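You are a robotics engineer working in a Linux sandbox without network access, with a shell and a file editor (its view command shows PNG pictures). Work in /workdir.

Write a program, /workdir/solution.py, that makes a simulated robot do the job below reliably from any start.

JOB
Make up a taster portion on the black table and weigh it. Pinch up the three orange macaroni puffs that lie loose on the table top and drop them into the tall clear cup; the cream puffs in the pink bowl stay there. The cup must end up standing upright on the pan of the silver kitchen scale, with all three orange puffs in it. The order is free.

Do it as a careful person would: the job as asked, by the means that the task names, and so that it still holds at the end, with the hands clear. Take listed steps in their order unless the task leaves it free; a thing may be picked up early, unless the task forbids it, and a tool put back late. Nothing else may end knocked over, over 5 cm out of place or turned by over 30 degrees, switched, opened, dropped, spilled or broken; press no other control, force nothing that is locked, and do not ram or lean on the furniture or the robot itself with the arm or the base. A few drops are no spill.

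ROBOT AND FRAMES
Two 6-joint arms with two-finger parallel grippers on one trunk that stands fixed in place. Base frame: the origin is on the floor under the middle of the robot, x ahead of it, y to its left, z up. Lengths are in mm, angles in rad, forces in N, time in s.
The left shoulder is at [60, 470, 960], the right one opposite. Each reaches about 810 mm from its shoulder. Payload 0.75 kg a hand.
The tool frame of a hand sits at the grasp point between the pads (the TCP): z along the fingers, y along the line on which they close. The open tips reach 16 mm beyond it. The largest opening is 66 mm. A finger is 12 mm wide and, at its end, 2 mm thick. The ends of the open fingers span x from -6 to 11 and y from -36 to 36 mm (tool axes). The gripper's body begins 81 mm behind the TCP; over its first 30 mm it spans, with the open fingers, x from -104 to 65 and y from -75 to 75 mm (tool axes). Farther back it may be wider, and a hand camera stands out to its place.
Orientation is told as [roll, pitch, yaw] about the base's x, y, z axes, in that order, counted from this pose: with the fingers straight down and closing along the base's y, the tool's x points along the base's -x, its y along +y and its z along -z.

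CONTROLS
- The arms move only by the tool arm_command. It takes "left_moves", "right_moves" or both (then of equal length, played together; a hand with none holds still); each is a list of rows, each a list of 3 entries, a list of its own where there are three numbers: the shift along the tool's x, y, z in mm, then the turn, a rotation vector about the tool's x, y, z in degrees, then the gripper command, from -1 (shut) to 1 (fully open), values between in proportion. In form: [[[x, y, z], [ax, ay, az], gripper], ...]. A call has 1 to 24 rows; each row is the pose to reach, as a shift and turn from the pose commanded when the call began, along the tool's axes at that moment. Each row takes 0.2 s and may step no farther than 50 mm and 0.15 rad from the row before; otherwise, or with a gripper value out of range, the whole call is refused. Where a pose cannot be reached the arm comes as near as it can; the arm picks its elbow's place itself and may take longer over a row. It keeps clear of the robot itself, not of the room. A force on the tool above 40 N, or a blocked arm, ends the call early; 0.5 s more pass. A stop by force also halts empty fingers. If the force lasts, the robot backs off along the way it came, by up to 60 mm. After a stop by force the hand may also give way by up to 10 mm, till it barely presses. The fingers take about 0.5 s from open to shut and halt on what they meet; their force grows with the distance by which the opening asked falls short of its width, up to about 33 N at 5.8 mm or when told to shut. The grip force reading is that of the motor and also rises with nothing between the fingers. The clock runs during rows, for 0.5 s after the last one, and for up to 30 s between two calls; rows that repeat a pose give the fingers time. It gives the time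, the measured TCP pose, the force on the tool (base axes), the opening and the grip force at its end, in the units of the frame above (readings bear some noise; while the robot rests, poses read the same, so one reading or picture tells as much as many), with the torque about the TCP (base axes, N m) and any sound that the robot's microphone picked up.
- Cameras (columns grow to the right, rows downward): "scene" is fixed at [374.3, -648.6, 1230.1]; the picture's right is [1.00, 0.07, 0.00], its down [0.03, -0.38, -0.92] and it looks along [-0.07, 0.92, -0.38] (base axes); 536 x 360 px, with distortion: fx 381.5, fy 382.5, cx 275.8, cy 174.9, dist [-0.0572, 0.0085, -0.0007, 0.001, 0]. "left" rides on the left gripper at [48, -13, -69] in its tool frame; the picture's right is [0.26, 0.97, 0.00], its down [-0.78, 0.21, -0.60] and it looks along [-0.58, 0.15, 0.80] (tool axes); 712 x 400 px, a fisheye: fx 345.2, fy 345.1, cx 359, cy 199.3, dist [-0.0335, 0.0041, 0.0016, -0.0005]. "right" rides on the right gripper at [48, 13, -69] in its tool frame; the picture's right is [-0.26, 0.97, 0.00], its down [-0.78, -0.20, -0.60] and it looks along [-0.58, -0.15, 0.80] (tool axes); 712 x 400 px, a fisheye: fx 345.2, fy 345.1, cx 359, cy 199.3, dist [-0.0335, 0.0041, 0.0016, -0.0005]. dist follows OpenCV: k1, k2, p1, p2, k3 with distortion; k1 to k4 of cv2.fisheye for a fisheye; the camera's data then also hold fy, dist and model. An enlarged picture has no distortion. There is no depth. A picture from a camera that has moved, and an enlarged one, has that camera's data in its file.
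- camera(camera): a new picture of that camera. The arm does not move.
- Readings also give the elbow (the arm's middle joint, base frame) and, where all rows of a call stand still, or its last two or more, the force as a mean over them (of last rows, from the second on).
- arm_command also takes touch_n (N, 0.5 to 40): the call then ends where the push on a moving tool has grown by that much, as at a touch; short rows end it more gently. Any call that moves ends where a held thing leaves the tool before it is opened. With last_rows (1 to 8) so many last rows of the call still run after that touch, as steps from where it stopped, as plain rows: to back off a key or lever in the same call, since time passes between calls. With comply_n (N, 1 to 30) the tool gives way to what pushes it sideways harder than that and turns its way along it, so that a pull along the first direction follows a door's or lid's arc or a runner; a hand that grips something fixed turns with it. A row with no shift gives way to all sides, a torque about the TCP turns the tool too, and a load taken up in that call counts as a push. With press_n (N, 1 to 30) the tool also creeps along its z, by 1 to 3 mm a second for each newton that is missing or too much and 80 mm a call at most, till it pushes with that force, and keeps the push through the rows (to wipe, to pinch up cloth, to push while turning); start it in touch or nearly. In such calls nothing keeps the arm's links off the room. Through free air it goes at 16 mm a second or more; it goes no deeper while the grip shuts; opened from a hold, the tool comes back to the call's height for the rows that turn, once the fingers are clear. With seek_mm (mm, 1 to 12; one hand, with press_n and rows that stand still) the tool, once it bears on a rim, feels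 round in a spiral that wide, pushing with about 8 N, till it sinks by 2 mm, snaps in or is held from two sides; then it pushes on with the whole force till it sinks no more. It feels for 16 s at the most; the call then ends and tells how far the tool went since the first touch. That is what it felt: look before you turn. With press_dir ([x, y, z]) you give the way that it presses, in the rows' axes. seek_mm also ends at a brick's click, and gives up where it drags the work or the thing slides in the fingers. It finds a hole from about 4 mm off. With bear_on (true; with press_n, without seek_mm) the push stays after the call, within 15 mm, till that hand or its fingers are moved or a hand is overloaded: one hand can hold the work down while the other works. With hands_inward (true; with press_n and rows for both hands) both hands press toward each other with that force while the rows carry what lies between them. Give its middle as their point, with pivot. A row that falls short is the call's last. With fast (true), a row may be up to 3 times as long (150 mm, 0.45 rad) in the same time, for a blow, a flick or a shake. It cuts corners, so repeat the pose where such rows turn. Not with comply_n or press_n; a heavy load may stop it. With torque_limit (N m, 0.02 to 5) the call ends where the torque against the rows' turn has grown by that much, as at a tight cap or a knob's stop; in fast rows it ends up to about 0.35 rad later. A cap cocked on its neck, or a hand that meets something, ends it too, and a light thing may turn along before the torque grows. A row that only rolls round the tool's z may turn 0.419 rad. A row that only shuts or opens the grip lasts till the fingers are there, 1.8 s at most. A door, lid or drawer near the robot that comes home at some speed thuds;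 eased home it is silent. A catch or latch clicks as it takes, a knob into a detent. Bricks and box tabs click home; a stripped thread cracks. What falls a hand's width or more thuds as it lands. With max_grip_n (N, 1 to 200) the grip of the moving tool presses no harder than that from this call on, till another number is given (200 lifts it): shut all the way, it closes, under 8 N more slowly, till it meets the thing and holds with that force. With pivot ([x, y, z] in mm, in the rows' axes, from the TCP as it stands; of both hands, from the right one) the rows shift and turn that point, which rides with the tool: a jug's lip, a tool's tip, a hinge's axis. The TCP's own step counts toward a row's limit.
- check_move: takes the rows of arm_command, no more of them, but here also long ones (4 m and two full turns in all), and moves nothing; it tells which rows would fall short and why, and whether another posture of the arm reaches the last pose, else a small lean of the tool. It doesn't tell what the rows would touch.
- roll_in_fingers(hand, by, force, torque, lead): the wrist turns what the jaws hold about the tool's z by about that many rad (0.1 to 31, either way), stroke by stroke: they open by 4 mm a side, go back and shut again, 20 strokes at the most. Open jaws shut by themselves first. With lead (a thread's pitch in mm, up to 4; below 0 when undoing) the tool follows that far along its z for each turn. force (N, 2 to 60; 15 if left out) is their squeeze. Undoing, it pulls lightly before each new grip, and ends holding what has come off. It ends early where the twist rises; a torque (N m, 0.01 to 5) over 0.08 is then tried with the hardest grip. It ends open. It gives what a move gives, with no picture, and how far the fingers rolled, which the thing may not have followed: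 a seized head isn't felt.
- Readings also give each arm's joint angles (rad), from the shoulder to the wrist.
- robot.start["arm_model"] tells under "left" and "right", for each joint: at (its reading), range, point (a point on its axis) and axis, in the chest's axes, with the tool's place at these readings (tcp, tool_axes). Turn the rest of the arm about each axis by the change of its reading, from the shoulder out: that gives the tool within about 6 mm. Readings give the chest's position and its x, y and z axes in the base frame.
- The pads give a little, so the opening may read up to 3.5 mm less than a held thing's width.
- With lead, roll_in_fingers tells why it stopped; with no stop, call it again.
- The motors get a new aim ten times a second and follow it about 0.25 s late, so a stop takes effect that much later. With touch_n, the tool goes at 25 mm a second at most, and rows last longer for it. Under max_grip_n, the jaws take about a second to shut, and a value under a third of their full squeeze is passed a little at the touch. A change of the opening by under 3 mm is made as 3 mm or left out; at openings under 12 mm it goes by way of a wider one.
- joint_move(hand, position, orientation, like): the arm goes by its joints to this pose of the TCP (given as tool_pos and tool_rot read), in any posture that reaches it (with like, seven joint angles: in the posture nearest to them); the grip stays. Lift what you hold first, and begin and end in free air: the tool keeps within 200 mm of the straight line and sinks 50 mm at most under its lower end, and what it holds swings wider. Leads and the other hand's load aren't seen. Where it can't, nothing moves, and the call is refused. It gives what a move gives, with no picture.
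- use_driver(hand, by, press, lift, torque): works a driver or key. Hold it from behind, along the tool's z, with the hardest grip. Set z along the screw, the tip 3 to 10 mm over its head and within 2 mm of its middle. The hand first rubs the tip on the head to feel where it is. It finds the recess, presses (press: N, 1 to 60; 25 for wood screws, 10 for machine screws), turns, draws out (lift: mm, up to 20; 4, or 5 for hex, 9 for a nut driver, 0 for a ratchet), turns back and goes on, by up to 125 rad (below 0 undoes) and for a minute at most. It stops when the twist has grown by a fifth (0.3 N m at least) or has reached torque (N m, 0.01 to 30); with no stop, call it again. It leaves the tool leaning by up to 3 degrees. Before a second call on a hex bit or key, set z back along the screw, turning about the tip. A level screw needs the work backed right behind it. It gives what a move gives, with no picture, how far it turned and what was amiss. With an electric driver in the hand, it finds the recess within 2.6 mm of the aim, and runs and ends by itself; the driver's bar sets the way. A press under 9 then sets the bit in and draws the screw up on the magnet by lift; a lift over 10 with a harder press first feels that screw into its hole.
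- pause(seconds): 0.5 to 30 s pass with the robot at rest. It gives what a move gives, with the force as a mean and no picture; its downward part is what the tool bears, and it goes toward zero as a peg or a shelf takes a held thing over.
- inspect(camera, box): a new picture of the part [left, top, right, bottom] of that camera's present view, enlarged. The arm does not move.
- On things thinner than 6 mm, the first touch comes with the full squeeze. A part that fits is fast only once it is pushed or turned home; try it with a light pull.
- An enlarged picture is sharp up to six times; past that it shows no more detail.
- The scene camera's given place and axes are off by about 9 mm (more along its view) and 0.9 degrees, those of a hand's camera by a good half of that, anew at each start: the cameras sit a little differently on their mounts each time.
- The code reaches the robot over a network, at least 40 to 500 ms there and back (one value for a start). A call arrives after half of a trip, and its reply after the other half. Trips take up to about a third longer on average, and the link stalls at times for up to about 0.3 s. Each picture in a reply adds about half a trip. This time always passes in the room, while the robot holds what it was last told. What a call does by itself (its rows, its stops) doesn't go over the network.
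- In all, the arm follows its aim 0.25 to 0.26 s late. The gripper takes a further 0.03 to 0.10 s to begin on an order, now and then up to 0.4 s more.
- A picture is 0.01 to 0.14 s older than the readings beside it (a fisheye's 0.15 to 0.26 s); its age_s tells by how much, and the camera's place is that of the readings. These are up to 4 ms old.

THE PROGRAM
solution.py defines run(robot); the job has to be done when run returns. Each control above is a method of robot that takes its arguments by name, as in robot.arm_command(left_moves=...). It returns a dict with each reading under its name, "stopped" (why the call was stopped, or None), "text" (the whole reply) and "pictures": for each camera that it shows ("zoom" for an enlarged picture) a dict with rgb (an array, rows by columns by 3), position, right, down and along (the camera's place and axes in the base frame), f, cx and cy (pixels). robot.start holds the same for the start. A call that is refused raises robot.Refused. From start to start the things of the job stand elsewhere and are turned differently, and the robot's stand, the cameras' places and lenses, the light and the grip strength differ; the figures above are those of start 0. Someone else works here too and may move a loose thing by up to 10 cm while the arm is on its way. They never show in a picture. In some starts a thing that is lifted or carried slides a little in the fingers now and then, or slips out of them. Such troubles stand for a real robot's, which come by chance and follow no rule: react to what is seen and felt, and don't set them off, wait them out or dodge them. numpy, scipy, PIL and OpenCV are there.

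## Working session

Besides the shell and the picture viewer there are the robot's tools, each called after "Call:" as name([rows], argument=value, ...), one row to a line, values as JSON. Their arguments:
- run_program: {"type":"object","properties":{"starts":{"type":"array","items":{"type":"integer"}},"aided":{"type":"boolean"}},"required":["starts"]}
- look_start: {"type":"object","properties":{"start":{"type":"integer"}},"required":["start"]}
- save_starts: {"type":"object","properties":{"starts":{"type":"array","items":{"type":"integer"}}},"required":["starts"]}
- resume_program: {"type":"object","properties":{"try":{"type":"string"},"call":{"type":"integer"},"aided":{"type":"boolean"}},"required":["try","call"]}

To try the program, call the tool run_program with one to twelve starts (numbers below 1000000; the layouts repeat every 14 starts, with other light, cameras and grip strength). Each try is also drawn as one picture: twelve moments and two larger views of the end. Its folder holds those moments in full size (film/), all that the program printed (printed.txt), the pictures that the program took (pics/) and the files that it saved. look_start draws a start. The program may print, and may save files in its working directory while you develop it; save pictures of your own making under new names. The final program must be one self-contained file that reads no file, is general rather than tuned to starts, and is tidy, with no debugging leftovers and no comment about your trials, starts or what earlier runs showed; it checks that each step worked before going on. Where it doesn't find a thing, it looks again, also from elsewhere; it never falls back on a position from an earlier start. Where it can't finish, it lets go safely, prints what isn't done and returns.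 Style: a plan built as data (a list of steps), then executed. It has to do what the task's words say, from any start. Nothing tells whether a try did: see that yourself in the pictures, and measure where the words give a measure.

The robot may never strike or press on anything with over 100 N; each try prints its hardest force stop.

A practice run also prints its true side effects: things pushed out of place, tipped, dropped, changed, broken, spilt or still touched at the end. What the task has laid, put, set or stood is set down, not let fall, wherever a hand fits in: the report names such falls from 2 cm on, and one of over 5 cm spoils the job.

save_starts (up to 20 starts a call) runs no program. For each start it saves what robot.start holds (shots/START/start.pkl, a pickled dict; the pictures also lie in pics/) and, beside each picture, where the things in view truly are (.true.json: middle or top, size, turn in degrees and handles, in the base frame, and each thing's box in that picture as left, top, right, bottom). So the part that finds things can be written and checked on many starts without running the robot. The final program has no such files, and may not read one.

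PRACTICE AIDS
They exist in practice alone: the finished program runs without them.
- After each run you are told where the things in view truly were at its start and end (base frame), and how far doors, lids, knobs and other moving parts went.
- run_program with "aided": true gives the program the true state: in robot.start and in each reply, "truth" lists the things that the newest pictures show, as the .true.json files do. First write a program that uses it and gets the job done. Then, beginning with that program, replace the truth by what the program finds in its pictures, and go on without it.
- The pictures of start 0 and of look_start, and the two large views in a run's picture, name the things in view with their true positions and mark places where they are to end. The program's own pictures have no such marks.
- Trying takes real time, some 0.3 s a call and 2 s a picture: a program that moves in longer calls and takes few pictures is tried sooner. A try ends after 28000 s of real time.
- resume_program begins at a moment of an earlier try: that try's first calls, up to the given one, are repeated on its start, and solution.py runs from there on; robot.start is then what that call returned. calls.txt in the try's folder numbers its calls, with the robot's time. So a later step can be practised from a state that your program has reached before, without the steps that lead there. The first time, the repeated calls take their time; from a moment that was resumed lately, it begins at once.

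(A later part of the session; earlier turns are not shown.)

```bash
cd /workdir && cat src/40_job.py
```

```text
# ---------------------------------------------------------------- choosing poses

Grip = namedtuple("Grip", "opening force widths point")     # point: where the thing is held, in tool axes
PUFF_GRIP = Grip(36.0, 4.0, (10.0, 22.0), np.array([3.3, 0.0, 11.5]))
CUP_GRIP = Grip(45.0, 6.0, (1.2, 10.0), np.array([3.3, 0.0, 3.0]))
TOOL = np.zeros(3), np.eye(3)      # the tool's pose in its own axes
CRUISE = 230.0          # the height over the table at which the hands travel
CARRY = 36.0            # the height over the table at which the cup's foot travels
# The left hand's places for looking round: x, y, z, yaw, tilt, bank. The right hand's are their mirror image.
SURVEY = np.array([(300, 130, 1040, 0, 0, 0), (250, 60, 1000, 35, -5, -15), (300, 30, 1000, -25, 25, 0),
                   (380, -20, 1000, -65, 35, 0), (390, 160, 1000, -105, 5, -15), (370, 180, 1000, -150, 15, -20),
                   (330, 220, 1000, -50, -18, 0), (260, 230, 1080, -10, 10, 25)], float)
DETOURS = np.array([(0, 0, 0, 0, 0, 0), (30, 40, 0, 15, 0, 0), (50, 10, 20, -20, 10, 0), (10, 70, 10, 0, -5, 0)], float)


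def cheapest(options, burden):
    """Of (cost, option) pairs the option with the least cost and burden, and that sum; None if all are too much."""
    best = None, np.inf
    for cost, option in sorted(options, key=lambda entry: entry[0]):
        if cost >= best[1]:
            break
        best = min(best, (option, cost + burden(*option)), key=lambda entry: entry[1])
    return best


def shell(centres, radii):
    """Points on the surface of these balls."""
    directions = unit([d for d in product((-1, 0, 1), repeat=3) if any(d)])
    return (np.reshape(centres, (-1, 1, 3)) + np.reshape(radii, (-1, 1, 1)) * directions).reshape(-1, 3)


def puff_pose(middle, yaw, tilt):
    """The tool pose that has a puff's middle here."""
    rot = attitude(yaw, tilt)
    return middle - rot @ PUFF_GRIP.point, rot


def puff_approach(middle, yaw, tilt):
    """The poses by which the hand comes to a puff: well off it, just above it and round it."""
    pose = puff_pose(middle, yaw, tilt)
    near = shifted(pose, 26 * UP)
    return shifted(near, -45 * pose[1][:, 2]), near, pose


def rim_pose(cup, spoke, side, lean):
    """The tool pose that pinches the cup's wall at this spoke, leaning along the rim toward this side."""
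    spoke = unit(spoke - (spoke @ cup.axis) * cup.axis)
    rim = cup.top + CUP_TOP_RADIUS * spoke
    down, ahead = unit(cup.foot + CUP_FOOT_RADIUS * spoke - rim), side * np.cross(cup.axis, spoke)
    sine, cosine = np.sin(np.radians(lean)), np.cos(np.radians(lean))
    x, z = sine * down - cosine * ahead, cosine * down + sine * ahead
    rot = np.c_[x, np.cross(z, x), z]
    depth = np.interp(lean, (45, 56), (11, 4))      # the flatter the fingers, the sooner they meet the rim behind
    return rim + depth * down - rot @ CUP_GRIP.point, rot


def rim_approach(cup, *grasp):
    """The poses by which the hand comes to the rim: well above it, just off it and on it."""
    pose = rim_pose(cup, *grasp)
    near = shifted(pose, 40 * cup.axis)
    return shifted(near, 30 * UP - 20 * pose[1][:, 2]), near, pose


def carried(pose, cup, foot, spin):
    """The tool pose that has the held cup upright at foot, turned by spin (degrees) about the vertical."""
    swing = turn(np.radians(spin) * UP) @ turn(np.radians(cup.tilt) * unit(np.cross(cup.axis, UP)))
    return foot + swing @ (pose[0] - cup.foot), swing @ pose[1]


class Space:
    """Points of whatever a hand has to keep clear of, over a floor."""

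    def __init__(self, points, floor):
        self.tree, self.floor = cKDTree(points[points[:, 2] > floor + 4]), floor

    def crowding(self, centres, radii):
        """0 if these balls have ample room, 1 if one of them touches something. Fingertips may near the floor."""
        gap = self.tree.query(centres, distance_upper_bound=100)[0] - radii
        gap = np.minimum(gap, np.where(radii > 20, centres[:, 2] - self.floor - radii, np.inf))
        return max(0.0, (1 - gap / (4 + 0.6 * np.minimum(radii, 35))).max())

    def burden(self, arm, opening, *poses):
        """What the arm's strain and the want of room cost at these poses."""
        total = 0.0
        for pose in poses:
            q = arm.posture(*pose)
            crowding = np.inf if q is None else self.crowding(*arm.balls(q, opening))
            if crowding >= 1:
                return np.inf
            total += 20 * arm.strain(q) ** 2 + 50 * crowding ** 2
        return total


# ---------------------------------------------------------------- the job

class Job:
    """What is known of the table, and the actions that the plan is made of."""

    def __init__(self, robot):
        link = Link(robot)
        self.arms = {hand: Arm(link, hand) for hand in HANDS}
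        self.calibration = Calibration(self.arms)
        for hand, arm in self.arms.items():
            self.calibration.add(View(arm, robot.start["pictures"][hand]))
        front = product(range(60, 181, 10), range(-560, 561, 10), (-115, -135, -155))
        self.trunk = np.array(robot.start["chest position"]) + np.array(list(front))
        self.table = self.scale = self.cup = None
        self.tops = self.clutter = None      # points seen well above the table, and the columns below them
        self.puffs = []              # the loose ones
        self.views = []              # the last look round, till something may have moved
        self.rounds = 0
        self.cup_arm = self.puff_arm = None
        self.cup_origin = self.puff_origin = None
        self.cup_in_hand = None      # in tool axes
        self.cup_aside = np.zeros(3)         # how far off the pan's middle the cup stands while it bars a puff
        self.pinched = self.in_cup = 0
        self.checked = False

    # ------------------------------------------------------------ moving about

    def other(self, arm):
        return next(a for a in self.arms.values() if a is not arm)

    def free_arms(self):
        return [arm for arm in self.arms.values() if arm is not self.puff_arm]

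    def space(self, without=None, beside=None, floor=None):
        """Everything known but the thing to be taken; with beside, that arm as well."""
        parts = [self.trunk, self.clutter] + [shell(puff, PUFF_RADIUS) for puff in self.puffs if puff is not without]
        if self.scale is not None:
            top = self.scale.patch(*[np.arange(-half, half + 1, 5) for half in SCALE_HALF_SIZE])
            parts += [top, top - SCALE_HEIGHT / 2 * UP]
        if self.cup is not None and self.cup is not without:
            parts.append(self.cup.column())
        if beside is not None:
            parts.append(shell(*beside.balls(beside.joints() + beside.offset, beside.opening)))
        return Space(np.concatenate(parts), self.table if floor is None else floor)

    def travel(self, arm, pose, low=False):
        """Go to this pose over whatever is in the way; with low, climb only as late as there is room."""
        start, goal = arm.joints() + arm.offset, arm.posture(*pose)
        if goal is None:
            raise Trouble(f"the {arm.hand} arm cannot reach {np.round(pose[0])}")
        if np.abs(goal - start).max() < 0.04:
            return
        if self.table is None:
            return arm.follow(arm.divided([start, goal], 28))
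        space = self.space(beside=self.other(arm))

        def path(late, higher):
            over = [arm.raised(q, self.table + CRUISE + higher) for q in (start + late * (goal - start), goal)]
            return arm.divided([start, *over, goal], 28)

        def burden(*route):
            return sum(10 * space.crowding(*arm.balls(q, arm.opening)) ** 2 + 5 * max(arm.strain(q) - 0.8, 0)
                       for q in path(*route))

        routes = product((0.6, 0.3, 0.0) if low else (0.0,), (0, 40, 90))
        route, _ = cheapest([(higher / 20 - late, (late, higher)) for late, higher in routes], burden)
        arm.follow(path(*route))

    def rest(self, arm):
        """Hold the hand high on its own side, with its camera on the pan once that is known."""
        target = arm.shoulder + [400, -150 * arm.side, -200] if self.scale is None else self.scale.pan + 50 * UP
        out = level(target - arm.shoulder)
        if arm is not self.puff_arm:
            arm.opening = FULL_OPENING
        self.travel(arm, aimed(arm.shoulder + 130 * unit(out) + 0.22 * out + 160 * UP, target))

    # ------------------------------------------------------------ looking

    def look_round(self):
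        """Take pictures from many sides with each free hand, every time from other places."""
        places = SURVEY + DETOURS[self.rounds % len(DETOURS)]
        self.rounds += 1
        views = []
        for arm in self.free_arms():
            self.rest(self.other(arm))
            for x, y, z, yaw, tilt, bank in places:
                pose = np.array([x, arm.side * y, z]), attitude(arm.side * yaw, tilt, arm.side * bank)
                if arm.posture(*pose) is not None:
                    self.travel(arm, pose)
                    views.append(arm.look())
            self.rest(arm)
        self.views = views

    def survey(self):
        self.look_round()
        for view in self.views:
            self.calibration.add(view)
        if self.calibration.fit() < 500:
            raise Trouble("the pictures have too little in common to calibrate the arms")
        self.table, self.tops = map_table(self.calibration.views)
        self.fill_clutter()

    def fill_clutter(self):
        """Take everything below a point that was seen over the table to be solid."""
        cells = np.unique(np.round(self.tops / 8), axis=0) * 8
        columns = (cells[:, None] - np.arange(0, 300, 8)[:, None] * UP).reshape(-1, 3)
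        self.clutter = np.unique(columns[columns[:, 2] > self.table], axis=0)

    def recent_views(self):
        if not self.views:
            self.look_round()
        return self.views

    def seek_scale(self):
        self.scale = find_scale(self.recent_views(), self.table)
        if self.scale is None:
            raise Trouble("the scale is not to be seen")

    def seek_cup(self):
        self.cup = find_cup(self.recent_views(), self.table)
        if self.cup is None:
            raise Trouble("the cup is not to be seen")
        self.tops = self.tops[~self.cup.encloses(self.tops, 14)]
        self.fill_clutter()

    def seek_puffs(self):
        puffs = find_puffs(self.recent_views(), self.table, self.scale)
        self.puffs = [puff for puff in puffs if not self.cup.encloses(puff, 3)]
        if self.pinched > self.in_cup:
            self.count_puffs(max(PUFF_COUNT - len(self.puffs), 0))
        if not self.puffs and self.in_cup < PUFF_COUNT:
            raise Trouble("no loose puff is to be seen")

    def sight_scale(self, views):
        if scale_score(views, self.scale) < SCALE_SURE:
            self.scale = None
            raise Trouble("the scale is not where it was")

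    def sight_cup(self, views):
        """Make sure that the cup stands where it is thought to, and refine that place."""
        self.cup = cup_near(views, self.cup)
        if self.cup is None:
            raise Trouble("the cup is not where it was")

    def sight_puff(self, arm, place):
        place = puff_near(arm.look(), place)
        if place is None:
            raise Trouble("the puff is not where it was")
        return place

    def count_puffs(self, expected):
        """Count the puffs in the cup; while there seem to be fewer than expected, look again from nearer."""
        arm = min(self.free_arms(), key=lambda a: np.linalg.norm(a.shoulder - self.cup.foot))
        yaw = heading(self.cup.foot - arm.shoulder)
        nearer = [aimed(self.cup.foot + 330 * UP - off * toward(yaw + aside), self.cup.foot)
                  for off, aside in ((70, 0), (150, 50), (150, -50))]
        seen, views = 0, []
        for pose in [None] + [pose for pose in nearer if arm.posture(*pose) is not None]:
            if pose is None:
                self.rest(arm)
            else:
                self.rest(self.other(arm))
                self.travel(arm, pose)
            views.append(arm.look())
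            cup = cup_near(views[-1:], self.cup)
            if cup is not None:
                seen = max(seen, puffs_in(arm.look(box_round(views[-1], cup.foot + 10 * UP, 45)), cup))
            if seen >= expected:
                break
        self.sight_cup(views)
        self.in_cup = min(seen, expected, self.pinched)
        if self.in_cup == PUFF_COUNT:
            self.cup_aside = np.zeros(3)
        self.rest(arm)

    # ------------------------------------------------------------ the cup

    def cup_goal(self):
        return self.scale.pan + self.cup_aside

    def cup_on_pan(self):
        if self.cup is None or self.scale is None or self.cup_arm is not None:
            return False
        off = self.cup.foot - self.cup_goal()
        return np.linalg.norm(off[:2]) < 16 and abs(off[2]) < 8

    def cup_route(self, goal):
        """Places for the cup's foot on a low way to above the goal, round whatever is near."""
        start, end = (level(place) + (self.table + CARRY) * UP for place in (self.cup.foot, goal))
        space = Space(np.r_[self.trunk, self.clutter], self.table)
        heights, radii = np.array([30, 70, 105, 135]), np.array([29.0, 34, 38, 42])

        def route(aside, step):
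            bend = (start + end) / 2 + aside * unit(np.cross(UP, end - start))
            return [start] + [place for a, b in ((start, bend), (bend, end))
                              for place in np.linspace(a, b, 2 + int(np.linalg.norm(b - a) / step))[1:]]

        def burden(aside):
            return 50 * np.mean([space.crowding(foot + heights[:, None] * UP, radii) ** 2 for foot in route(aside, 15)])

        (aside,), _ = cheapest([(abs(aside) / 20, (aside,)) for aside in range(-80, 81, 20)], burden)
        return route(aside, 90)

    def choose_spin(self, arm, pose, route, goal, space):
        """By how much to turn the held cup on its way so that the arm is at ease, and what that costs."""
        def burden(spin):
            end = carried(pose, self.cup, goal, spin)
            half_way = carried(pose, self.cup, route[len(route) // 2], spin / 2)
            return space.burden(arm, CUP_GRIP.opening, end, shifted(end, 50 * UP), half_way)

        return cheapest([(abs(spin) / 20, (spin,)) for spin in range(-90, 91, 15)], burden)

    def pinch_cup(self):
        cup, goal = self.cup, self.cup_goal()
        space, route = self.space(without=cup), self.cup_route(goal)

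        def cost(arm, *grasp):
            pos, rot = rim_pose(cup, *grasp)
            aside = angle_between(level(rot[:, 2] - rot[:, 0]), level(pos - arm.shoulder))
            return np.linalg.norm(pos - arm.shoulder) / 30 + angle_between(rot[:, 2], -UP) / 6 + aside / 15

        def burden(arm, *grasp):
            poses = rim_approach(cup, *grasp)
            total = space.burden(arm, CUP_GRIP.opening, *poses, carried(poses[-1], cup, route[0], 0))
            return total if total == np.inf else total + self.choose_spin(arm, poses[-1], route, goal, space)[1]

        options = product(self.free_arms(), cup.spokes(24), (-1, 1), (56,))
        choice, _ = cheapest([(cost(*option), option) for option in options], burden)
        if choice is None:
            raise Trouble("no hand can get at the cup")
        arm, *grasp = choice
        self.rest(self.other(arm))
        arm.opening = CUP_GRIP.opening
        self.travel(arm, rim_approach(cup, *grasp)[0])
        for stage in (1, 2):
            self.sight_cup([arm.look()])
            arm.move(rim_approach(self.cup, *grasp)[stage], step=10, within=2.5)
        arm.grip(0, CUP_GRIP.force)
        if not arm.holds(CUP_GRIP.widths):
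            self.cup = None
            raise Trouble("the fingers missed the cup's rim")
        self.cup_arm, self.cup_origin = arm, self.cup.foot
        self.cup_in_hand = self.cup.moved(arm.pose(), TOOL)

    def track_cup(self):
        """See how the cup hangs in the fingers, in which it may have turned or slid."""
        arm = self.cup_arm
        if not arm.holds(CUP_GRIP.widths):
            raise Trouble("the cup has slipped out of the fingers")
        pose, views = arm.pose(), [arm.look(), self.other(arm).look()]
        cup = self.cup_in_hand.moved(TOOL, pose)
        pads = np.array([pose[1][:, 1], np.cross(cup.axis, pose[1][:, 1])])
        swings = np.radians([(angle, 0) for angle in range(-35, 36, 7)] + [(0, -6), (0, 6)]) @ pads
        guesses = [cup.moved(pose, (pose[0] - slide * cup.axis, turn(swing) @ pose[1]))
                   for slide, swing in product((0, 8), swings)]
        to_beat = max(cup_score(views, cup) + 0.03, 0.6 * CUP_SURE)
        self.cup = best_cup(views, guesses, keep_axis=False, to_beat=to_beat) or cup
        self.cup_in_hand = self.cup.moved(pose, TOOL)

    def carry_cup(self, goal):
        """Lift the cup and take it to above the goal, setting it upright again after each stretch."""
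        arm = self.cup_arm
        self.track_cup()
        route = self.cup_route(goal)
        spin, _ = self.choose_spin(arm, arm.pose(), route, goal, self.space(without=self.cup))
        if spin is None:
            raise Trouble("the cup cannot be carried there as it is held")
        arm.move(shifted(arm.pose(), 15 * UP), step=8)
        for index, foot in enumerate(route):
            self.track_cup()
            arm.move(carried(arm.pose(), self.cup, foot, spin[0] / (len(route) - 1) if index else 0), step=11)

    def release_cup(self, goal):
        """Lower the cup till it stands at the goal, let it go and draw the fingers out of it."""
        arm = self.cup_arm
        for height, within in ((7.0, 3), (0.5, None)):
            self.track_cup()
            arm.move(carried(arm.pose(), self.cup, goal + height * UP, 0), step=4, within=within)
        arm.grip(30)
        self.cup_arm, self.cup = None, Cup(goal)
        arm.move(shifted(arm.pose(), 50 * UP), step=10)
        self.sight_cup([arm.look(), self.other(arm).look()])

    def stand_cup(self):
        arm = self.cup_arm
        self.carry_cup(self.cup_goal())
        self.sight_scale([arm.look(), self.other(arm).look()])
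        self.release_cup(self.cup_goal())
        if not self.cup_on_pan():
            raise Trouble("the cup does not stand on the pan")

    # ------------------------------------------------------------ the puffs

    def choose_drop(self, arm):
        """The pose from which this arm lets a puff fall into the cup, and what it costs."""
        space, yaw = self.space(), heading(self.cup.top - arm.shoulder)
        options = [(abs(aside) / 10 + tilt / 10 + short / 3,
                    puff_pose(self.cup.top + 17 * UP - short * toward(yaw), yaw + aside, tilt))
                   for aside, tilt, short in product(range(-30, 31, 15), range(20, 71, 5), (0, 8, 16))]
        return cheapest(options, lambda *pose: space.burden(arm, 30, pose, shifted(pose, 30 * UP)))

    def choose_pinch(self):
        """The arm, the loose puff, the hand's yaw and tilt and its opening that leave most room; or None."""
        spaces = [self.space(without=puff, floor=puff[2] - PUFF_RADIUS) for puff in self.puffs]
        options = []
        for arm in self.arms.values():
            drop_cost = self.choose_drop(arm)[1]
            for (index, puff), aside, tilt, narrower in product(enumerate(self.puffs), range(-120, 121, 15),
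                                                                (-35, -20, -10, 0, 10, 20, 28, 35, 42, 46), (0, 8)):
                cost = np.linalg.norm(puff - arm.shoulder) / 15 + abs(aside) / 10 + abs(tilt - 15) / 5 + narrower / 2
                options.append((cost + drop_cost / 2, (arm, index, heading(puff - arm.shoulder) + aside, tilt,
                                                       PUFF_GRIP.opening - narrower)))

        def burden(arm, index, yaw, tilt, opening):
            off, _, pose = puff_approach(self.puffs[index], yaw, tilt)
            return spaces[index].burden(arm, opening, pose, off)

        return cheapest(options, burden)[0]

    def pinch_puff(self):
        choice = self.choose_pinch()
        if choice is None:
            away = min((level(self.scale.pan - puff) for puff in self.puffs), key=np.linalg.norm)
            if np.linalg.norm(away) < 3 * CUP_TOP_RADIUS:
                self.cup_aside = (PAN_RADIUS - CUP_FOOT_RADIUS - 12) * unit(away)
            raise Trouble("no hand can get at a loose puff")
        arm, index, yaw, tilt, opening = choice
        puff, self.views = self.puffs.pop(index), []
        self.rest(self.other(arm))
        arm.opening = opening
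        self.travel(arm, puff_approach(puff, yaw, tilt)[0])
        puff = self.sight_puff(arm, puff)
        arm.move(puff_approach(puff, yaw, tilt)[1])
        close = self.sight_puff(arm, puff)
        if np.linalg.norm(close - puff) > 4:
            puff = close
            arm.move(puff_pose(puff + 20 * UP, yaw, tilt))
        arm.move(puff_pose(puff, yaw, tilt), step=8, within=2.2)
        arm.grip(0, PUFF_GRIP.force)
        if not arm.holds(PUFF_GRIP.widths):
            raise Trouble("the fingers missed the puff")
        self.puff_arm, self.puff_origin = arm, arm.pose()
        self.pinched += 1
        arm.move(shifted(arm.pose(), 45 * UP))
        self.feel_puff()

    def feel_puff(self):
        if not self.puff_arm.holds(PUFF_GRIP.widths):
            raise Trouble("the puff has slipped out of the fingers")

    def drop_puff(self):
        arm, watcher = self.puff_arm, self.other(self.puff_arm)
        self.rest(watcher)
        if cup_near([watcher.look()], self.cup) is None:     # the hand may be hiding it
            self.rest(arm)
            self.sight_cup([watcher.look(), arm.look()])
        pose, _ = self.choose_drop(arm)
        if pose is None:
            raise Trouble("the hand cannot get over the cup")
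        top = self.cup.top
        self.travel(arm, shifted(pose, 30 * UP), low=True)
        self.sight_cup([watcher.look(), arm.look()])
        arm.move(shifted(pose, self.cup.top - top), step=10, within=7)
        self.feel_puff()
        arm.grip(30)
        self.puff_arm = None
        arm.move(shifted(arm.pose(), 30 * UP))
        expected = self.in_cup + 1
        self.count_puffs(expected)
        if self.in_cup < expected:
            raise Trouble("the puff does not show in the cup")

    # ------------------------------------------------------------ ending

    def withdraw(self):
        """Take both hands away and look at the result once more."""
        for arm in self.arms.values():
            self.rest(arm)
        views = [arm.look() for arm in self.arms.values()]
        self.sight_scale(views)
        self.sight_cup(views)
        self.count_puffs(PUFF_COUNT)
        self.checked = self.cup_on_pan() and self.in_cup == PUFF_COUNT

    def recover(self):
        """After a step has failed: stand a held cup down, back off and forget what may have moved."""
        self.views, self.puffs = [], []
        if self.puff_arm is not None and not self.puff_arm.holds(PUFF_GRIP.widths):
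            self.puff_arm = None
        if self.cup_arm is not None and not attempt("put the cup back", self.put_cup_back):
            attempt("lower the cup", self.lower_cup)
        for arm in self.arms.values():
            attempt(f"free the {arm.hand} hand", partial(self.free_hand, arm))
        for arm in self.arms.values():
            attempt(f"rest the {arm.hand} hand", partial(self.rest, arm))

    def put_cup_back(self):
        self.carry_cup(self.cup_origin)
        self.release_cup(self.cup_origin)

    def lower_cup(self):
        """Give the cup up; if it is still held, first lower it onto what is below it."""
        arm, self.cup_arm, self.cup = self.cup_arm, None, None
        if arm is not None and arm.holds(CUP_GRIP.widths):
            foot = self.cup_in_hand.moved(TOOL, arm.pose()).foot
            floor = self.scale.middle[2] if self.scale is not None and self.scale.covers(foot) else self.table
            arm.move(shifted(arm.pose(), (floor + 3 - foot[2]) * UP), step=4)

    def free_hand(self, arm):
        """Open the fingers unless they hold a puff, and lift them straight out of whatever they are in."""
        if arm.opening == 0 and arm is not self.puff_arm:
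            arm.grip(30)
        if self.table is not None and arm.pose()[0][2] < self.table + CRUISE - 40:
            arm.move(shifted(arm.pose(), 45 * UP), step=10)

    def put_puff_back(self):
        arm = self.puff_arm
        if arm is not None:
            self.travel(arm, shifted(self.puff_origin, 45 * UP))
            arm.move(shifted(self.puff_origin, UP), step=8)
            arm.grip(30)
            self.puff_arm = None


# ---------------------------------------------------------------- the plan

Step = namedtuple("Step", "name act done")
TRIES = 8


def make_plan(job):
    def taken():
        return job.in_cup + (job.puff_arm is not None)

    plan = [Step("look over the table", job.survey, lambda: job.table is not None),
            Step("find the scale", job.seek_scale, lambda: job.scale is not None),
            Step("find the cup", job.seek_cup, lambda: job.cup is not None),
            Step("pinch the cup's rim", job.pinch_cup, lambda: job.cup_arm is not None or job.cup_on_pan()),
            Step("stand the cup on the pan", job.stand_cup, job.cup_on_pan)]
    for n in range(1, PUFF_COUNT + 1):
        plan += [Step(f"find puff {n}", job.seek_puffs, lambda n=n: bool(job.puffs) or taken() >= n),
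                 Step(f"pinch up puff {n}", job.pinch_puff, lambda n=n: taken() >= n),
                 Step(f"drop puff {n} into the cup", job.drop_puff, lambda n=n: job.in_cup >= n)]
    return plan + [Step("withdraw and check the result", job.withdraw, lambda: job.checked)]


def run(robot):
    job = Job(robot)
    plan, tries = make_plan(job), Counter()
    while (step := next((step for step in plan if not step.done()), None)) and tries[step.name] < TRIES:
        tries[step.name] += 1
        if not attempt(step.name, step.act):
            job.recover()
    if step is None:
        print("Done: the cup stands on the pan with the three orange puffs in it.")
        return
    attempt("put the puff down", job.put_puff_back)
    job.recover()
    print("Not done: " + "; ".join(step.name for step in plan if not step.done()))
```

```bash
cd /workdir && cat dev/d17.py; echo ------; cat dev/d27.py; echo ------; cat dev/lib.py; ls runs
```

```text
from lib import *
import re,glob
from scipy import ndimage
def ratio(view,cup,R):
    cell=0.5; middle=cup.foot+(S.PUFF_RADIUS+3)*cup.axis
    grid=S.facing_patch(view,middle,S.CUP_FOOT_RADIUS+4,cell)
    _,_,orange,free=view.sample(grid)
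    inside=np.linalg.norm(view.at_height(grid,middle[2])-middle,axis=-1)<R
    mask=ndimage.binary_opening((cv2.GaussianBlur(orange,(0,0),1.5)>0.5)&free&inside,iterations=3)
    return mask.sum()*cell**2/S.PUFF_AREA
R={1:[],2:[],3:[]}; RS=(26,27,28,29,30,40)
for d in sorted(glob.glob('/workdir/runs/0[01][089123]_*/notes.txt')):
    run=d.split('/')[-2]
    if run[:3] not in ('008','009','010','012','011','013'): continue
    st,log,arms,views=cal(run); L=open(d).read().splitlines(); link=arms['left'].link
    for i,l in enumerate(L):
        if l.split()[1]=='count':
            n=int(l.split()[0]); foot=[float(x) for x in re.search(r'\[(.*?)\]',L[i-1]).group(1).split()]
            name,kw,r=log[n-1]; 
            for _,_,q in log[:n]: link.state.update(q)
            v=S.View(arms[kw['camera']],r['pictures']['zoom'])
            x=[ratio(v,S.Cup(foot),rr) for rr in RS]
            if run[:3] in ('011','013'):
                if run[-1] in '50': print(run,n,l.split()[2],np.array(x),round(S.angle_between(v.pos-foot,S.UP)))
            else: R[int(l.split()[2])].append(x)
for k,v in R.items(): print(k,len(v));print(np.percentile(v,[0,10,50,90,100],axis=0))
------
from lib import *
import re
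from scipy import ndimage
run='019_start8'; st,log,arms,views=cal(run); L=open(f'/workdir/runs/{run}/notes.txt').read().splitlines(); link=arms['left'].link; ims=[]; ms=[]
for i,l in enumerate(L):
    if l.split()[1]=='count' and len(ims)<6:
        n=int(l.split()[0]); foot=[float(x) for x in re.search(r'\[(.*?)\]',[x for x in L[:i] if 'Cup(' in x][-1]).group(1).split()]
        name,kw,r=log[n-1]
        for _,_,q in log[:n]: link.state.update(q)
        view=S.View(arms[kw['camera']],r['pictures']['zoom']); cup=S.Cup(foot)
        cell=0.5; middle=cup.foot+11*S.UP; grid=S.facing_patch(view,middle,30,cell)
        _,_,orange,free=view.sample(grid)
        inside=np.linalg.norm(view.at_height(grid,middle[2])-middle,axis=-1)<27
        mask=ndimage.binary_opening((cv2.GaussianBlur(orange,(0,0),1.5)>0.5)&free&inside,iterations=3)
        print(n,mask.sum()*cell**2/S.PUFF_AREA,round(S.angle_between(view.pos-middle,S.UP)))
        ims.append(cv2.resize(sample(view,grid)[0],None,fx=2,fy=2)); ms.append(cv2.resize(np.uint8(np.dstack([orange*255,mask*255,inside*90])),None,fx=2,fy=2))
sheet(ims+ms,6)
------
import pickle,sys,glob,time,types,numpy as np,cv2
from PIL import Image
np.set_printoptions(precision=2,suppress=True,linewidth=220)
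S=types.ModuleType('S'); exec(compile(''.join(open(f).read() for f in sorted(glob.glob('/workdir/src/[0-9]*.py'))),'/workdir/all.py','exec'),S.__dict__)
open('/workdir/all.py','w').write(''.join(open(f).read() for f in sorted(glob.glob('/workdir/src/[0-9]*.py'))))
def load(run):
    st,log=pickle.load(open(f'/workdir/runs/{run}/log.pkl','rb'))
    link=S.Link(types.SimpleNamespace(start=st)); arms={h:S.Arm(link,h) for h in S.HANDS}
    views=[S.View(arms[h],st['pictures'][h]) for h in S.HANDS]
    for v in views: v.truth=st.get('truth'); v.call=0
    for n,(name,kw,r) in enumerate(log):
        link.state.update(r)
        if name=='camera' and kw['camera'] in arms:
            views.append(S.View(arms[kw['camera']],r['pictures'][kw['camera']])); views[-1].truth=r.get('truth'); views[-1].call=n+1
    return st,log,arms,views
def sheet(ims,n,path='/tmp/a.png',scale=1):
    h,w=ims[0].shape[:2]; M=np.zeros((h*((len(ims)+n-1)//n),w*n,3),np.uint8)
    for i,m in enumerate(ims):
        if m.ndim==2: m=np.dstack([m]*3)
        M[h*(i//n):h*(i//n)+m.shape[0],w*(i%n):w*(i%n)+m.shape[1]]=np.clip(m,0,255)
    if scale!=1: M=cv2.resize(M,None,fx=scale,fy=scale,interpolation=cv2.INTER_AREA if scale<1 else cv2.INTER_CUBIC)
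    Image.fromarray(M).save(path)
def calibrated(run,zmin=950):
    st,log,arms,views=load(run); C=S.Calibration(arms)
    for v in views:
        if v.tcp[2]>zmin: C.add(v)
    C.fit()
    for v in views: v.update()
    return st,log,arms,views,C
def sample(v,P):
    uv=v.project(P).astype(np.float32); return cv2.remap(v.rgb,uv[...,0],uv[...,1],cv2.INTER_LINEAR), cv2.remap(v.free(1.5).astype(np.uint8),uv[...,0],uv[...,1],cv2.INTER_NEAREST)>0
import os
def cal(run,last=39):
    st,log,arms,views=load(run); f=f'/workdir/runs/{run}/cal.pkl'
    if not os.path.exists(f):
        C=S.Calibration(arms)
        for v in views:
            if v.call<last: C.add(v)
        C.fit(); pickle.dump({h:(a.offset,a.mount) for h,a in arms.items()},open(f,'wb'))
    for h,(o,m) in pickle.load(open(f,'rb')).items(): arms[h].offset,arms[h].mount=o,m
    for v in views: v.update()
    return st,log,arms,views
def truth(st,name): return [np.array(t.get('centre')) for t in st['truth'] if t['name']==name and t['centre'][1]<300]
def topmap(P,zlo=700,zhi=980,res=2):
    im=np.zeros((900//res,1100//res,3),np.uint8); P=P[np.argsort(P[:,2])]
    r=((950-P[:,0])/res).astype(int); c=((600-P[:,1])/res).astype(int); ok=(r>=0)&(r<im.shape[0])&(c>=0)&(c<im.shape[1])
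    col=cv2.applyColorMap(np.clip((P[:,2]-zlo)/(zhi-zlo)*255,0,255).astype(np.uint8)[:,None],cv2.COLORMAP_TURBO)[:,0,::-1]
    im[r[ok],c[ok]]=col[ok]
    for x in range(100,950,100): cv2.putText(im,str(x),(0,(950-x)//res+4),0,0.35,(255,255,255))
    for y in range(-400,600,100): cv2.putText(im,str(y),((600-y)//res-10,im.shape[0]-3),0,0.35,(255,255,255))
    return im
002_start11
003_start7
004_start7
005_start22
005_start33
005_start7
006_start12
006_start2
006_start6
006_start8
007_start0
007_start12
007_start2
007_start8
008_start1
008_start3
009_start10
009_start11
009_start4
009_start5
009_start7
009_start9
010_start0
010_start12
010_start13
010_start14
010_start15
010_start16
010_start17
010_start2
010_start6
010_start8
011_start0
011_start2
011_start5
011_start6
011_start7
012_start18
012_start19
012_start20
012_start21
012_start23
012_start24
012_start25
012_start26
012_start27
012_start28
012_start29
012_start30
013_start0
013_start2
013_start5
013_start6
013_start7
014_start0
014_start2
014_start5
015_start2
015_start5
016_start2
016_start5
016_start6
016_start7
017_start100
017_start101
017_start102
017_start103
017_start104
017_start105
017_start106
017_start107
017_start108
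017_start109
017_start110
017_start111
018_start112
018_start113
018_start114
018_start115
018_start116
018_start117
018_start118
018_start119
018_start120
018_start121
018_start122
018_start123
019_start12
019_start22
019_start8
```

```bash
cd /workdir && cp src/40_job.py /tmp/40_job_exp.py && cp src_cand2/40_job.py src/40_job.py && cp final_candidate_2.py solution.py && cat src/10_core.py src/15_things.py src/rec.py src/fault.py
```

```text
"""Stands the clear cup on the kitchen scale and drops the three loose orange puffs into it.

The arms calibrate themselves on pictures of their hand cameras, which also give a map of the table.
The plan is a list of steps, each with the condition that it brings about. The first step whose
condition does not hold is run next, so whatever slips or is moved is looked for and taken up again.
Lengths are in mm, in the base frame.
"""
from collections import Counter, namedtuple
from functools import cached_property, partial
from itertools import combinations, product

import cv2
import numpy as np
from scipy import ndimage, sparse
from scipy.spatial import cKDTree
from scipy.spatial.transform import Rotation

HANDS = ("left", "right")
UP = np.array([0.0, 0.0, 1.0])
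FINGERS_DOWN = np.diag([-1.0, 1.0, -1.0])
JOINTS = [0, 1, 3, 4, 5, 6]      # the third joint of the readings is a dummy
FULL_OPENING = 66.0
WRIST_LENGTH, WRIST_REACH = 200.0, 595.0
CAMERA_ON_HAND = np.array([48.0, 0.0, -69.0])
# A finger's cross-sections in tool axes: z, least and greatest x, thickness.
FINGER_SECTIONS = [(16, -2, 9, 2), (0, -6, 13, 7), (-20, -11, 18, 13), (-40, -16, 23, 19), (-55, -24, 32, 24),
                   (-70, -24, 32, 24), (-85, -24, 32, 24)]
# Balls that enclose a finger (y from its pad) and the rest of the hand, in tool axes: x, y, z, radius.
FINGER_BALLS = np.array([(0, 1, 13, 4), (7, 1, 13, 4), (3, 3, 2, 8), (3, 5, -12, 12), (3, 8, -30, 17),
                         (4, 12, -58, 27)], float)
HAND_BALLS = np.array([(0, y, -96, 26) for y in (-55, -28, 0, 28, 55)] + [
    (50, 0, -80, 28), (-45, 0, -115, 32), (-80, 0, -118, 32), (0, 0, -135, 42), (0, 0, -185, 42)], float)


class Trouble(Exception):
    """A step did not work."""


def attempt(name, act):
    """Run an action; tells whether it went without trouble."""
    try:
        act()
    except Trouble as trouble:
        print(f"{name}: {trouble}")
        return False
    return True


# ---------------------------------------------------------------- geometry

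def turn(vector):
    return cv2.Rodrigues(np.asarray(vector, float))[0]


def turn_vector(matrix):
    return Rotation.from_matrix(matrix).as_rotvec()


def unit(v):
    v = np.asarray(v, float)
    return v / np.maximum(np.linalg.norm(v, axis=-1, keepdims=True), 1e-12)


def level(v):
    return v * np.array([1.0, 1.0, 0.0])


def heading(v):
    return np.degrees(np.arctan2(v[1], v[0]))


def toward(yaw):
    return np.array([np.cos(np.radians(yaw)), np.sin(np.radians(yaw)), 0.0])


def angle_between(a, b):
    return np.degrees(np.arccos(np.clip(unit(a) @ unit(b), -1, 1)))


def square_to(v):
    """Two unit vectors at right angles to v and to each other."""
    first = unit(np.cross(v, np.eye(3)[np.abs(v).argmin()]))
    return first, np.cross(unit(v), first)


def attitude(yaw, tilt, bank=0.0):
    """Tool axes: the fingers point down and by tilt (degrees) toward the heading yaw."""
    return Rotation.from_euler("ZYX", [yaw, -tilt, bank], degrees=True).as_matrix() @ FINGERS_DOWN


def aimed(camera, target):
    """The tool pose that has the camera here and the target where the fingers do not hide it."""
    rot = attitude(heading(target - camera), angle_between(target - camera, -UP) - 18)
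    return camera - rot @ CAMERA_ON_HAND, rot


def shifted(pose, by):
    return pose[0] + by, pose[1]


# ---------------------------------------------------------------- arms

class Link:
    """The robot, with its latest readings."""

    def __init__(self, robot):
        self.robot, self.state = robot, dict(robot.start)

    def call(self, control, **arguments):
        try:
            reply = getattr(self.robot, control)(**arguments)
        except self.robot.Refused as refusal:
            raise Trouble(f"{control} was refused: {refusal}") from refusal
        self.state.update(reply)
        return reply


class Arm:
    """One arm: its kinematics, its calibration and its friction-compensated moves."""

    def __init__(self, link, hand):
        self.link, self.hand = link, hand
        start = link.robot.start
        model = start["arm_model"][hand]
        chest, axes = np.array(start["chest position"]), np.array(start["chest axes"]).T
        self.home = np.array(model["at"])[JOINTS]
        self.limits = np.array(model["range"])[JOINTS]
        self.points = np.array(model["point"])[JOINTS] @ axes.T + chest
        self.axes = unit(np.array(model["axis"])[JOINTS] @ axes.T)
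        self.home_tcp = axes @ model["tcp"] + chest
        self.home_rot = Rotation.from_matrix(axes @ np.array(model["tool_axes"]).T).as_matrix()
        self.shoulder = self.points[1]
        self.side = np.sign(self.shoulder[1])
        self.offset = np.zeros(6)        # true joint angles less those read
        self.mount = np.zeros(6)         # the camera's true place on the hand less the given one
        self.opening = FULL_OPENING      # as last commanded
        self.command = None              # joint angles as last commanded; None while they are not known

    def chain(self, q):
        """TCP, tool axes, joint axes and joint points at these joint angles."""
        rot, shift = np.eye(3), np.zeros(3)
        axes, points = np.empty((6, 3)), np.empty((6, 3))
        for i in range(6):
            axes[i], points[i] = rot @ self.axes[i], rot @ self.points[i] + shift
            rot = rot @ turn(self.axes[i] * (q[i] - self.home[i]))
            shift = points[i] - rot @ self.points[i]
        return rot @ self.home_tcp + shift, rot @ self.home_rot, axes, points

    def solve(self, pos, rot, q):
        """Joint angles near q that give this pose, or None."""
        q = np.array(q, float)
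        scale = np.array([1, 1, 1, 200, 200, 200.0])
        for _ in range(40):
            p, r, axes, points = self.chain(q)
            miss = np.r_[pos - p, turn_vector(rot @ r.T)] * scale
            if np.abs(miss).max() < 0.01:
                return q
            jac = np.vstack([np.cross(axes, p - points).T, axes.T]) * scale[:, None]
            step = np.linalg.solve(jac.T @ jac + 4 * np.eye(6), jac.T @ miss)
            q += step * min(1.0, 0.4 / np.abs(step).max())
        return None

    def strain(self, q):
        """0 at ease; 1 or more with the elbow stretched, the wrist straight or a joint at its limit."""
        if q is None:
            return np.inf
        q = q - self.offset
        room = np.minimum(q - self.limits[:, 0], self.limits[:, 1] - q).min()
        return max(0.0, (1.0 - q[2]) / 0.4, (0.45 - q[4]) / 0.3, (0.15 - room) / 0.12, abs(q[3]) - 1.0)

    def posture(self, pos, rot):
        """True joint angles for this pose, with the elbow up and the wrist bent down, or None."""
        wrist = pos - WRIST_LENGTH * rot[:, 2] - self.shoulder
        if np.linalg.norm(wrist) > WRIST_REACH:
            return None
        swing = np.radians(heading(wrist) - heading(self.points[4] - self.shoulder))
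        q = np.array([self.home[0] + swing * self.axes[0, 2], 0.4, 1.5, 0.0, 1.1, 0.0])
        _, near, axes, _ = self.chain(q)
        q[5] = turn_vector(rot @ near.T) @ axes[5]
        q = self.solve(pos, rot, q)
        if q is not None:
            q = (q + np.pi) % (2 * np.pi) - np.pi
        return q if self.strain(q) < 1 else None

    def raised(self, q, height):
        """The posture q with the TCP lifted to this height by shoulder and elbow, if it is lower."""
        q, pos = q.copy(), self.chain(q)[0]
        goal = pos + max(height - pos[2], 0) * (UP - 0.1 * unit(level(pos - self.shoulder)))
        for _ in range(6):
            pos, _, axes, points = self.chain(q)
            jac = np.cross(axes, pos - points)[:3].T
            q[:3] += np.linalg.solve(jac.T @ jac + 2000 * np.eye(3), jac.T @ (goal - pos))
        return q

    def balls(self, q, opening):
        """Centres and radii of balls that enclose the hand and the forearm."""
        pos, rot, _, points = self.chain(q)
        finger = FINGER_BALLS + [0, opening / 2, 0, 0]
        hand = np.r_[finger, finger * [1, -1, 1, 1], HAND_BALLS]
        forearm = np.linspace(points[4], points[2], 6)[1:]
        return np.r_[pos + hand[:, :3] @ rot.T, forearm], np.r_[hand[:, 3], np.full(len(forearm), 38.0)]

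    def reading(self, name):
        return self.link.state[f"{self.hand}_{name}"]

    def joints(self):
        """The joint angles as read, refined by the pose as read."""
        rough = np.array(self.reading("joint angles"))[JOINTS]
        rot = Rotation.from_euler("xyz", self.reading("tool_rot")).as_matrix() @ FINGERS_DOWN
        fine = self.solve(np.array(self.reading("tool_pos")), rot, rough)
        return fine if fine is not None and np.abs(fine - rough).max() < 0.05 else rough

    def pose(self):
        """The true TCP and tool axes."""
        return self.chain(self.joints() + self.offset)[:2]

    def dead_band(self, q):
        """By how much the command leads each joint as it moves down and up its range."""
        tcp, _, axes, points = self.chain(q)
        lever = np.abs(np.cross(0.6 * points[4] + 0.4 * tcp - points, UP) * axes).sum(1)
        low = -np.array([2, 3 + 0.082 * lever[1], 0.048 * lever[2], 3, 5, 3]) / 1000
        return low, np.array([2, -3, 0.5, 2, 2, 3]) / 1000

    def commanded(self):
        """The joint angles last commanded; if they are not known, the present pose is commanded first."""
        if self.command is None:
            q = self.joints()
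            q = q + np.mean(self.dead_band(q), axis=0)
            pos, rot = self.chain(q)[:2]
            self.link.call("joint_move", hand=self.hand, position=pos.tolist(),
                           orientation=Rotation.from_matrix(rot @ FINGERS_DOWN).as_euler("xyz").tolist(),
                           like=np.insert(q, 2, 0.0).tolist())
            self.command = q
        return self.command

    def divided(self, stations, step):
        """Postures between these, no more than step (mm, of the hand's parts) apart."""
        path = []
        for before, after in zip(stations, stations[1:]):
            poses = [self.chain(q)[:2] for q in np.linspace(before, after, 4)]
            way = max(max(np.linalg.norm(p1 - p0), 330 * np.linalg.norm(turn_vector(r1 @ r0.T)))
                      for (p0, r0), (p1, r1) in zip(poses, poses[1:]))
            path += list(np.linspace(before, after, 2 + int(3 * way / step))[1:])
        return path

    def send(self, stations, **options):
        """Command these joint angles row by row."""
        path = self.divided([self.commanded()] + stations, 43)
        for first in range(0, len(path), 24):
            part = path[first:first + 24]
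            pos, rot = self.chain(self.command)[:2]
            rows = []
            for q in part:
                p, r = self.chain(q)[:2]
                rows.append([(rot.T @ (p - pos)).tolist(), np.degrees(turn_vector(rot.T @ r)).tolist(),
                             float(2 * self.opening / FULL_OPENING - 1)])
            reply = self.link.call("arm_command", **{self.hand + "_moves": rows}, **options)
            self.command = part[-1]
            if reply["stopped"] or np.abs(self.joints() - self.command).max() > 0.15:
                self.command = None
                raise Trouble(f"the {self.hand} arm stopped short: {reply['stopped']}")

    def follow(self, path):
        """Go through these true joint angles, leading each joint by its dead band."""
        lead = self.commanded() - self.joints()
        at = self.joints()
        held = lead.copy() if np.abs(path[-1] - self.offset - at).max() < 0.05 else None
        rows = []
        for q in np.array(path) - self.offset:
            low, high = self.dead_band(q)
            if held is not None:
                low, high = np.minimum(low, held), np.maximum(high, held)
            rising, falling = q > at + 0.001, q < at - 0.001
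            lead = np.where(rising, high, np.where(falling, low, np.clip(lead, low, high)))
            at = np.where(rising | falling, q, at)
            rows.append(at + lead)
        self.send(rows + rows[-1:] * 2)

    def move(self, goal, step=14.0, within=None):
        """Go straight to the goal pose; with within (mm), correct the arrival till it is that near."""
        for _ in range(3):
            path = [self.joints() + self.offset]
            pos, rot = self.chain(path[0])[:2]
            swing = turn_vector(goal[1] @ rot.T)
            count = 1 + int(max(np.linalg.norm(goal[0] - pos), 330 * np.linalg.norm(swing)) / step)
            for part in np.arange(1, count + 1) / count:
                path.append(self.solve(pos + part * (goal[0] - pos), turn(part * swing) @ rot, path[-1]))
                if self.strain(path[-1]) > max(1.3, self.strain(path[0])):
                    raise Trouble(f"the {self.hand} arm cannot reach {np.round(goal[0])}")
            self.follow(path[1:])
            miss = np.linalg.norm(self.pose()[0] - goal[0])
            if within is None or miss < within:
                break
        if miss > 10:
            raise Trouble(f"the {self.hand} arm is {miss:.0f} mm off its goal")

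    def grip(self, opening, force=200.0):
        """Open or shut the fingers where they are; gives the opening reached."""
        self.opening = opening
        self.send([self.commanded()], max_grip_n=force)
        self.send([self.command] * 2)
        return self.reading("grip_width")

    def holds(self, widths):
        return self.opening == 0 and widths[0] < self.reading("grip_width") < widths[1]

    def look(self, box=None):
        """A new picture of the hand camera, or an enlarged one of this part of it."""
        if box is None:
            return View(self, self.link.call("camera", camera=self.hand)["pictures"][self.hand])
        return View(self, self.link.call("inspect", camera=self.hand, box=box)["pictures"]["zoom"])


# ---------------------------------------------------------------- cameras

def lookup(image, pixels):
    """Bilinear samples of an image; zero outside it."""
    flat = pixels.reshape(-1, 2).astype(np.float32)
    padded = np.pad(flat, ((0, -len(flat) % 1024), (0, 0))).reshape(-1, 1024, 2)
    values = cv2.remap(image, padded, None, cv2.INTER_LINEAR)
    return values.reshape(-1, *image.shape[2:])[:len(flat)].reshape(*pixels.shape[:-1], *image.shape[2:])


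class View:
    """A picture of a hand camera, with the camera's calibrated pose."""

    PINHOLE = (1 / 3, 2 / 15, 17 / 315, 62 / 2835)     # the fisheye terms that give no distortion

    def __init__(self, arm, picture):
        self.arm, self.rgb = arm, picture["rgb"]
        self.q, self.opening = arm.joints(), arm.reading("grip_width")
        self.focal = np.array([picture["f"], picture.get("fy", picture["f"])], float)
        self.middle = np.array([picture["cx"], picture["cy"]], float)
        self.dist = picture["dist"][:4] if picture.get("model") == "fisheye" else self.PINHOLE
        tcp, rot = arm.chain(self.q)[:2]
        given = np.array([picture["right"], picture["down"], picture["along"]], float).T
        self.on_hand = rot.T @ (picture["position"] - tcp), rot.T @ Rotation.from_matrix(given).as_matrix()
        self.update()

    def placed(self, offset, mount):
        tcp, rot = self.arm.chain(self.q + offset)[:2]
        return tcp + rot @ (self.on_hand[0] + mount[:3]), rot @ turn(mount[3:]) @ self.on_hand[1]

    def update(self):
        self.pos, self.rot = self.placed(self.arm.offset, self.arm.mount)
        self.tcp, self.tool = self.arm.chain(self.q + self.arm.offset)[:2]

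    def bend(self, angle):
        square, (k1, k2, k3, k4) = angle * angle, self.dist
        return 1 + square * (k1 + square * (k2 + square * (k3 + square * k4)))

    def project(self, points):
        local = (np.asarray(points, float) - self.pos) @ self.rot
        across = np.hypot(local[..., 0], local[..., 1]) + 1e-9
        angle = np.minimum(np.arctan2(across, local[..., 2]), 1.7)
        return local[..., :2] * (angle * self.bend(angle) / across)[..., None] * self.focal + self.middle

    def local_rays(self, pixels):
        xy = (np.asarray(pixels, float) - self.middle) / self.focal
        bent = np.linalg.norm(xy, axis=-1) + 1e-9
        angle = bent
        for _ in range(8):
            angle = bent / self.bend(angle)
        return np.concatenate([xy * (np.sin(angle) / bent)[..., None], np.cos(angle)[..., None]], axis=-1)

    def rays(self, pixels):
        return self.local_rays(pixels) @ self.rot.T

    def at_height(self, points, height):
        """Where the lines of sight through these points are at this height."""
        rays = points - self.pos
        return self.pos + rays * (height - self.pos[2]) / rays[..., 2:]

    def free(self, margin):
        """Mask of the pixels that neither the fingers nor the lens's border hide."""
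        rows, columns = self.rgb.shape[:2]
        grid = np.stack(np.meshgrid(np.arange(columns), np.arange(rows)), -1)
        mask = (np.linalg.norm((grid - self.middle) / self.focal, axis=-1) < 1.02).astype(np.uint8)
        for side in (-1, 1):
            outline = [self.project(self.tcp + np.array(
                [[x, side * (self.opening / 2 + y), z] for x in (back - margin, front + margin)
                 for y in (-margin, thick + margin)]) @ self.tool.T) for z, back, front, thick in FINGER_SECTIONS]
            for near, far in zip(outline, outline[1:]):
                cv2.fillConvexPoly(mask, cv2.convexHull(np.r_[near, far].round().astype(np.int32)), 0)
        return mask > 0

    @cached_property
    def layers(self):
        """Per pixel: brightness (as a logarithm), pinkness, orangeness and whether it is free."""
        r, g, b = cv2.GaussianBlur(self.rgb.astype(np.float32), (0, 0), 0.7).transpose(2, 0, 1)
        pink = cv2.GaussianBlur((r - g) / (r + g + 30), (0, 0), 0.7)
        orange = (np.clip(((r - b) / (r + 10) - 0.13) / 0.14, 0, 1)
                  * np.clip(((g - b) / np.maximum(r - b, 1) - 0.25) / 0.15, 0, 1))
        return np.dstack([np.log((r + g + b) / 3 + 20), pink, orange, self.free(1.5)]).astype(np.float32)

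    def sample(self, points):
        """The layers where these points show, and which of the points are in sight."""
        bright, pink, orange, free = np.moveaxis(lookup(self.layers, self.project(points)), -1, 0)
        return bright, pink, orange, free > 0.99


# ---------------------------------------------------------------- the things

REGION = np.array([[150, 870], [-510, 570]])     # x and y of where they are looked for
PUFF_COUNT = 3
PUFF_RADIUS, PUFF_AREA = 8.0, 270.0              # the area of its outline
CUP_HEIGHT, CUP_FOOT_RADIUS, CUP_TOP_RADIUS = 149.0, 26.0, 43.3
CUP_RINGS = [(149.0, 44.2), (128.7, 42.3)]       # its white rings: height and radius
SCALE_HALF_SIZE, SCALE_HEIGHT = (110.0, 85.0), 18.0
PAN_SHIFT, PAN_RADIUS = 18.0, 70.0               # the pan's middle lies off the scale's, away from the display
CUP_SURE, SCALE_SURE = 0.24, 0.6                 # the scores from which a sighting counts


class Recorder:
    def __init__(self, robot):
        self._r=robot; self.start=robot.start; self.Refused=robot.Refused; self.log=[]
    def __getattr__(self,name):
        def f(**kw):
            r=getattr(self._r,name)(**kw); self.log.append((name,kw,r)); return r
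        return f
    def save(self):
        import pickle; pickle.dump((self.start,self.log),open('log.pkl','wb'))
_run=run
def run(robot):
    import pickle,time
    rec=Recorder(robot); out=open('notes.txt','w'); G=globals(); J=[]
    def fmt(x):
        if isinstance(x,Cup): return f'Cup({np.round(x.foot,1)} t{x.tilt:.1f})'
        if isinstance(x,Arm): return x.hand
        if isinstance(x,(np.ndarray,float)): return str(np.round(x,2 if np.abs(x).max()<10 else 1)) if np.size(x)<7 else 'R'
        if isinstance(x,(tuple,list)): return '('+' '.join(map(fmt,x))+')'
        return str(x)
    def note(*a): print(len(rec.log),*map(fmt,a),file=out,flush=True)
    def tr(name):
        for _,_,r in rec.log[::-1][:3]:
            if 'truth' in r: return [(t['centre'],t.get('tilt')) for t in r['truth'] if t['name']==name and t['centre'][1]<290]
    def wrap(owner,name,after):
        get=(lambda:owner[name]) if isinstance(owner,dict) else (lambda:getattr(owner,name)); f=get()
        def g(*a,**k):
            r=f(*a,**k); after(r,*a,**k); return r
        owner.__setitem__(name,g) if isinstance(owner,dict) else setattr(owner,name,g)
    _att=G['attempt']
    def att(name,act):
        note('==',name,J[0].arms['left'].link.state['clock']); ok=_att(name,act)
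        if not ok: note('!! FAILED',name,[r['stopped'] for _,_,r in rec.log[-2:]])
        return ok
    G['attempt']=att
    wrap(Job,'__init__',lambda r,j,_:J.append(j))
    def fitted(r,c):
        note('cal',r); pickle.dump({h:(a.offset,a.mount) for h,a in c.arms.items()},open('cal.pkl','wb'))
    wrap(Calibration,'fit',fitted)
    wrap(G,'map_table',lambda r,v:note('table',r[0],len(r[1])))
    wrap(G,'scale_score',lambda r,v,s:note('scale',s.middle,s.yaw,float(r)))
    wrap(G,'best_cup',lambda r,v,g,keep_axis,to_beat=0:note('cup',r,float(cup_score(v,r or refine_cup(v,g[0],keep_axis))),tr('clear cup') or '',len(v)))
    wrap(Job,'track_cup',lambda r,j:note('track',j.cup,j.cup_arm.reading('grip_width'),j.cup_arm.reading('gripper_force')))
    wrap(G,'find_puffs',lambda r,*a:note('puffs',r))
    wrap(G,'puff_near',lambda r,v,p:note('near',r,None if r is None else r-p))
    wrap(G,'puffs_in',lambda r,v,c:note('count',r))
    wrap(Arm,'grip',lambda r,a,*k:note('grip',a,k,r,a.reading('gripper_force'),a.pose()[0],a.joints()))
    try: _run(rec)
    finally: rec.save()


def _inject():
    mode={}
    init=Job.__init__
    def i2(j,robot):
        init(j,robot)
        x=[t['centre'][0] for t in robot.start['truth'] if t['name']=='clear cup'][0]
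        mode['m']=MODES[int(x)]; mode['n']=0; print('mode',mode['m'])
    Job.__init__=i2
    def letgo(arm):
        arm.grip(25)
        arm.move(shifted(arm.pose(),25*UP)); arm.grip(0,6.0)
    track=Job.track_cup
    def t2(j):
        mode['n']+=1
        if mode['m'][0]=='cup' and mode['n']==mode['m'][1]: letgo(j.cup_arm)
        track(j)
    Job.track_cup=t2
    drop=Job.drop_puff
    def d2(j):
        m=mode['m']
        if m[0] in ('puff','lay','pair') and j.in_cup==1 and 'done' not in mode:
            mode['done']=1; arm=j.puff_arm
            at=(j.puffs[0] if m[0]=='pair' else j.cup.foot)+np.array(m[1],float)
            yaw,tilt=heading(at-arm.shoulder)+m[2],m[3]
            j.travel(arm,puff_pose(at+60*UP,yaw,tilt))
            arm.move(puff_pose(at,yaw,tilt),step=8,within=3)
            letgo(arm)
        drop(j)
    Job.drop_puff=d2
MODES={573:('puff',(0,-70,90),0,30),546:('pair',(0,-17,3),30,10),537:('lay',(-30,-40,12),0,44),528:('cup',5),598:('puff',(20,-45,130),0,44)}
_inject()
```

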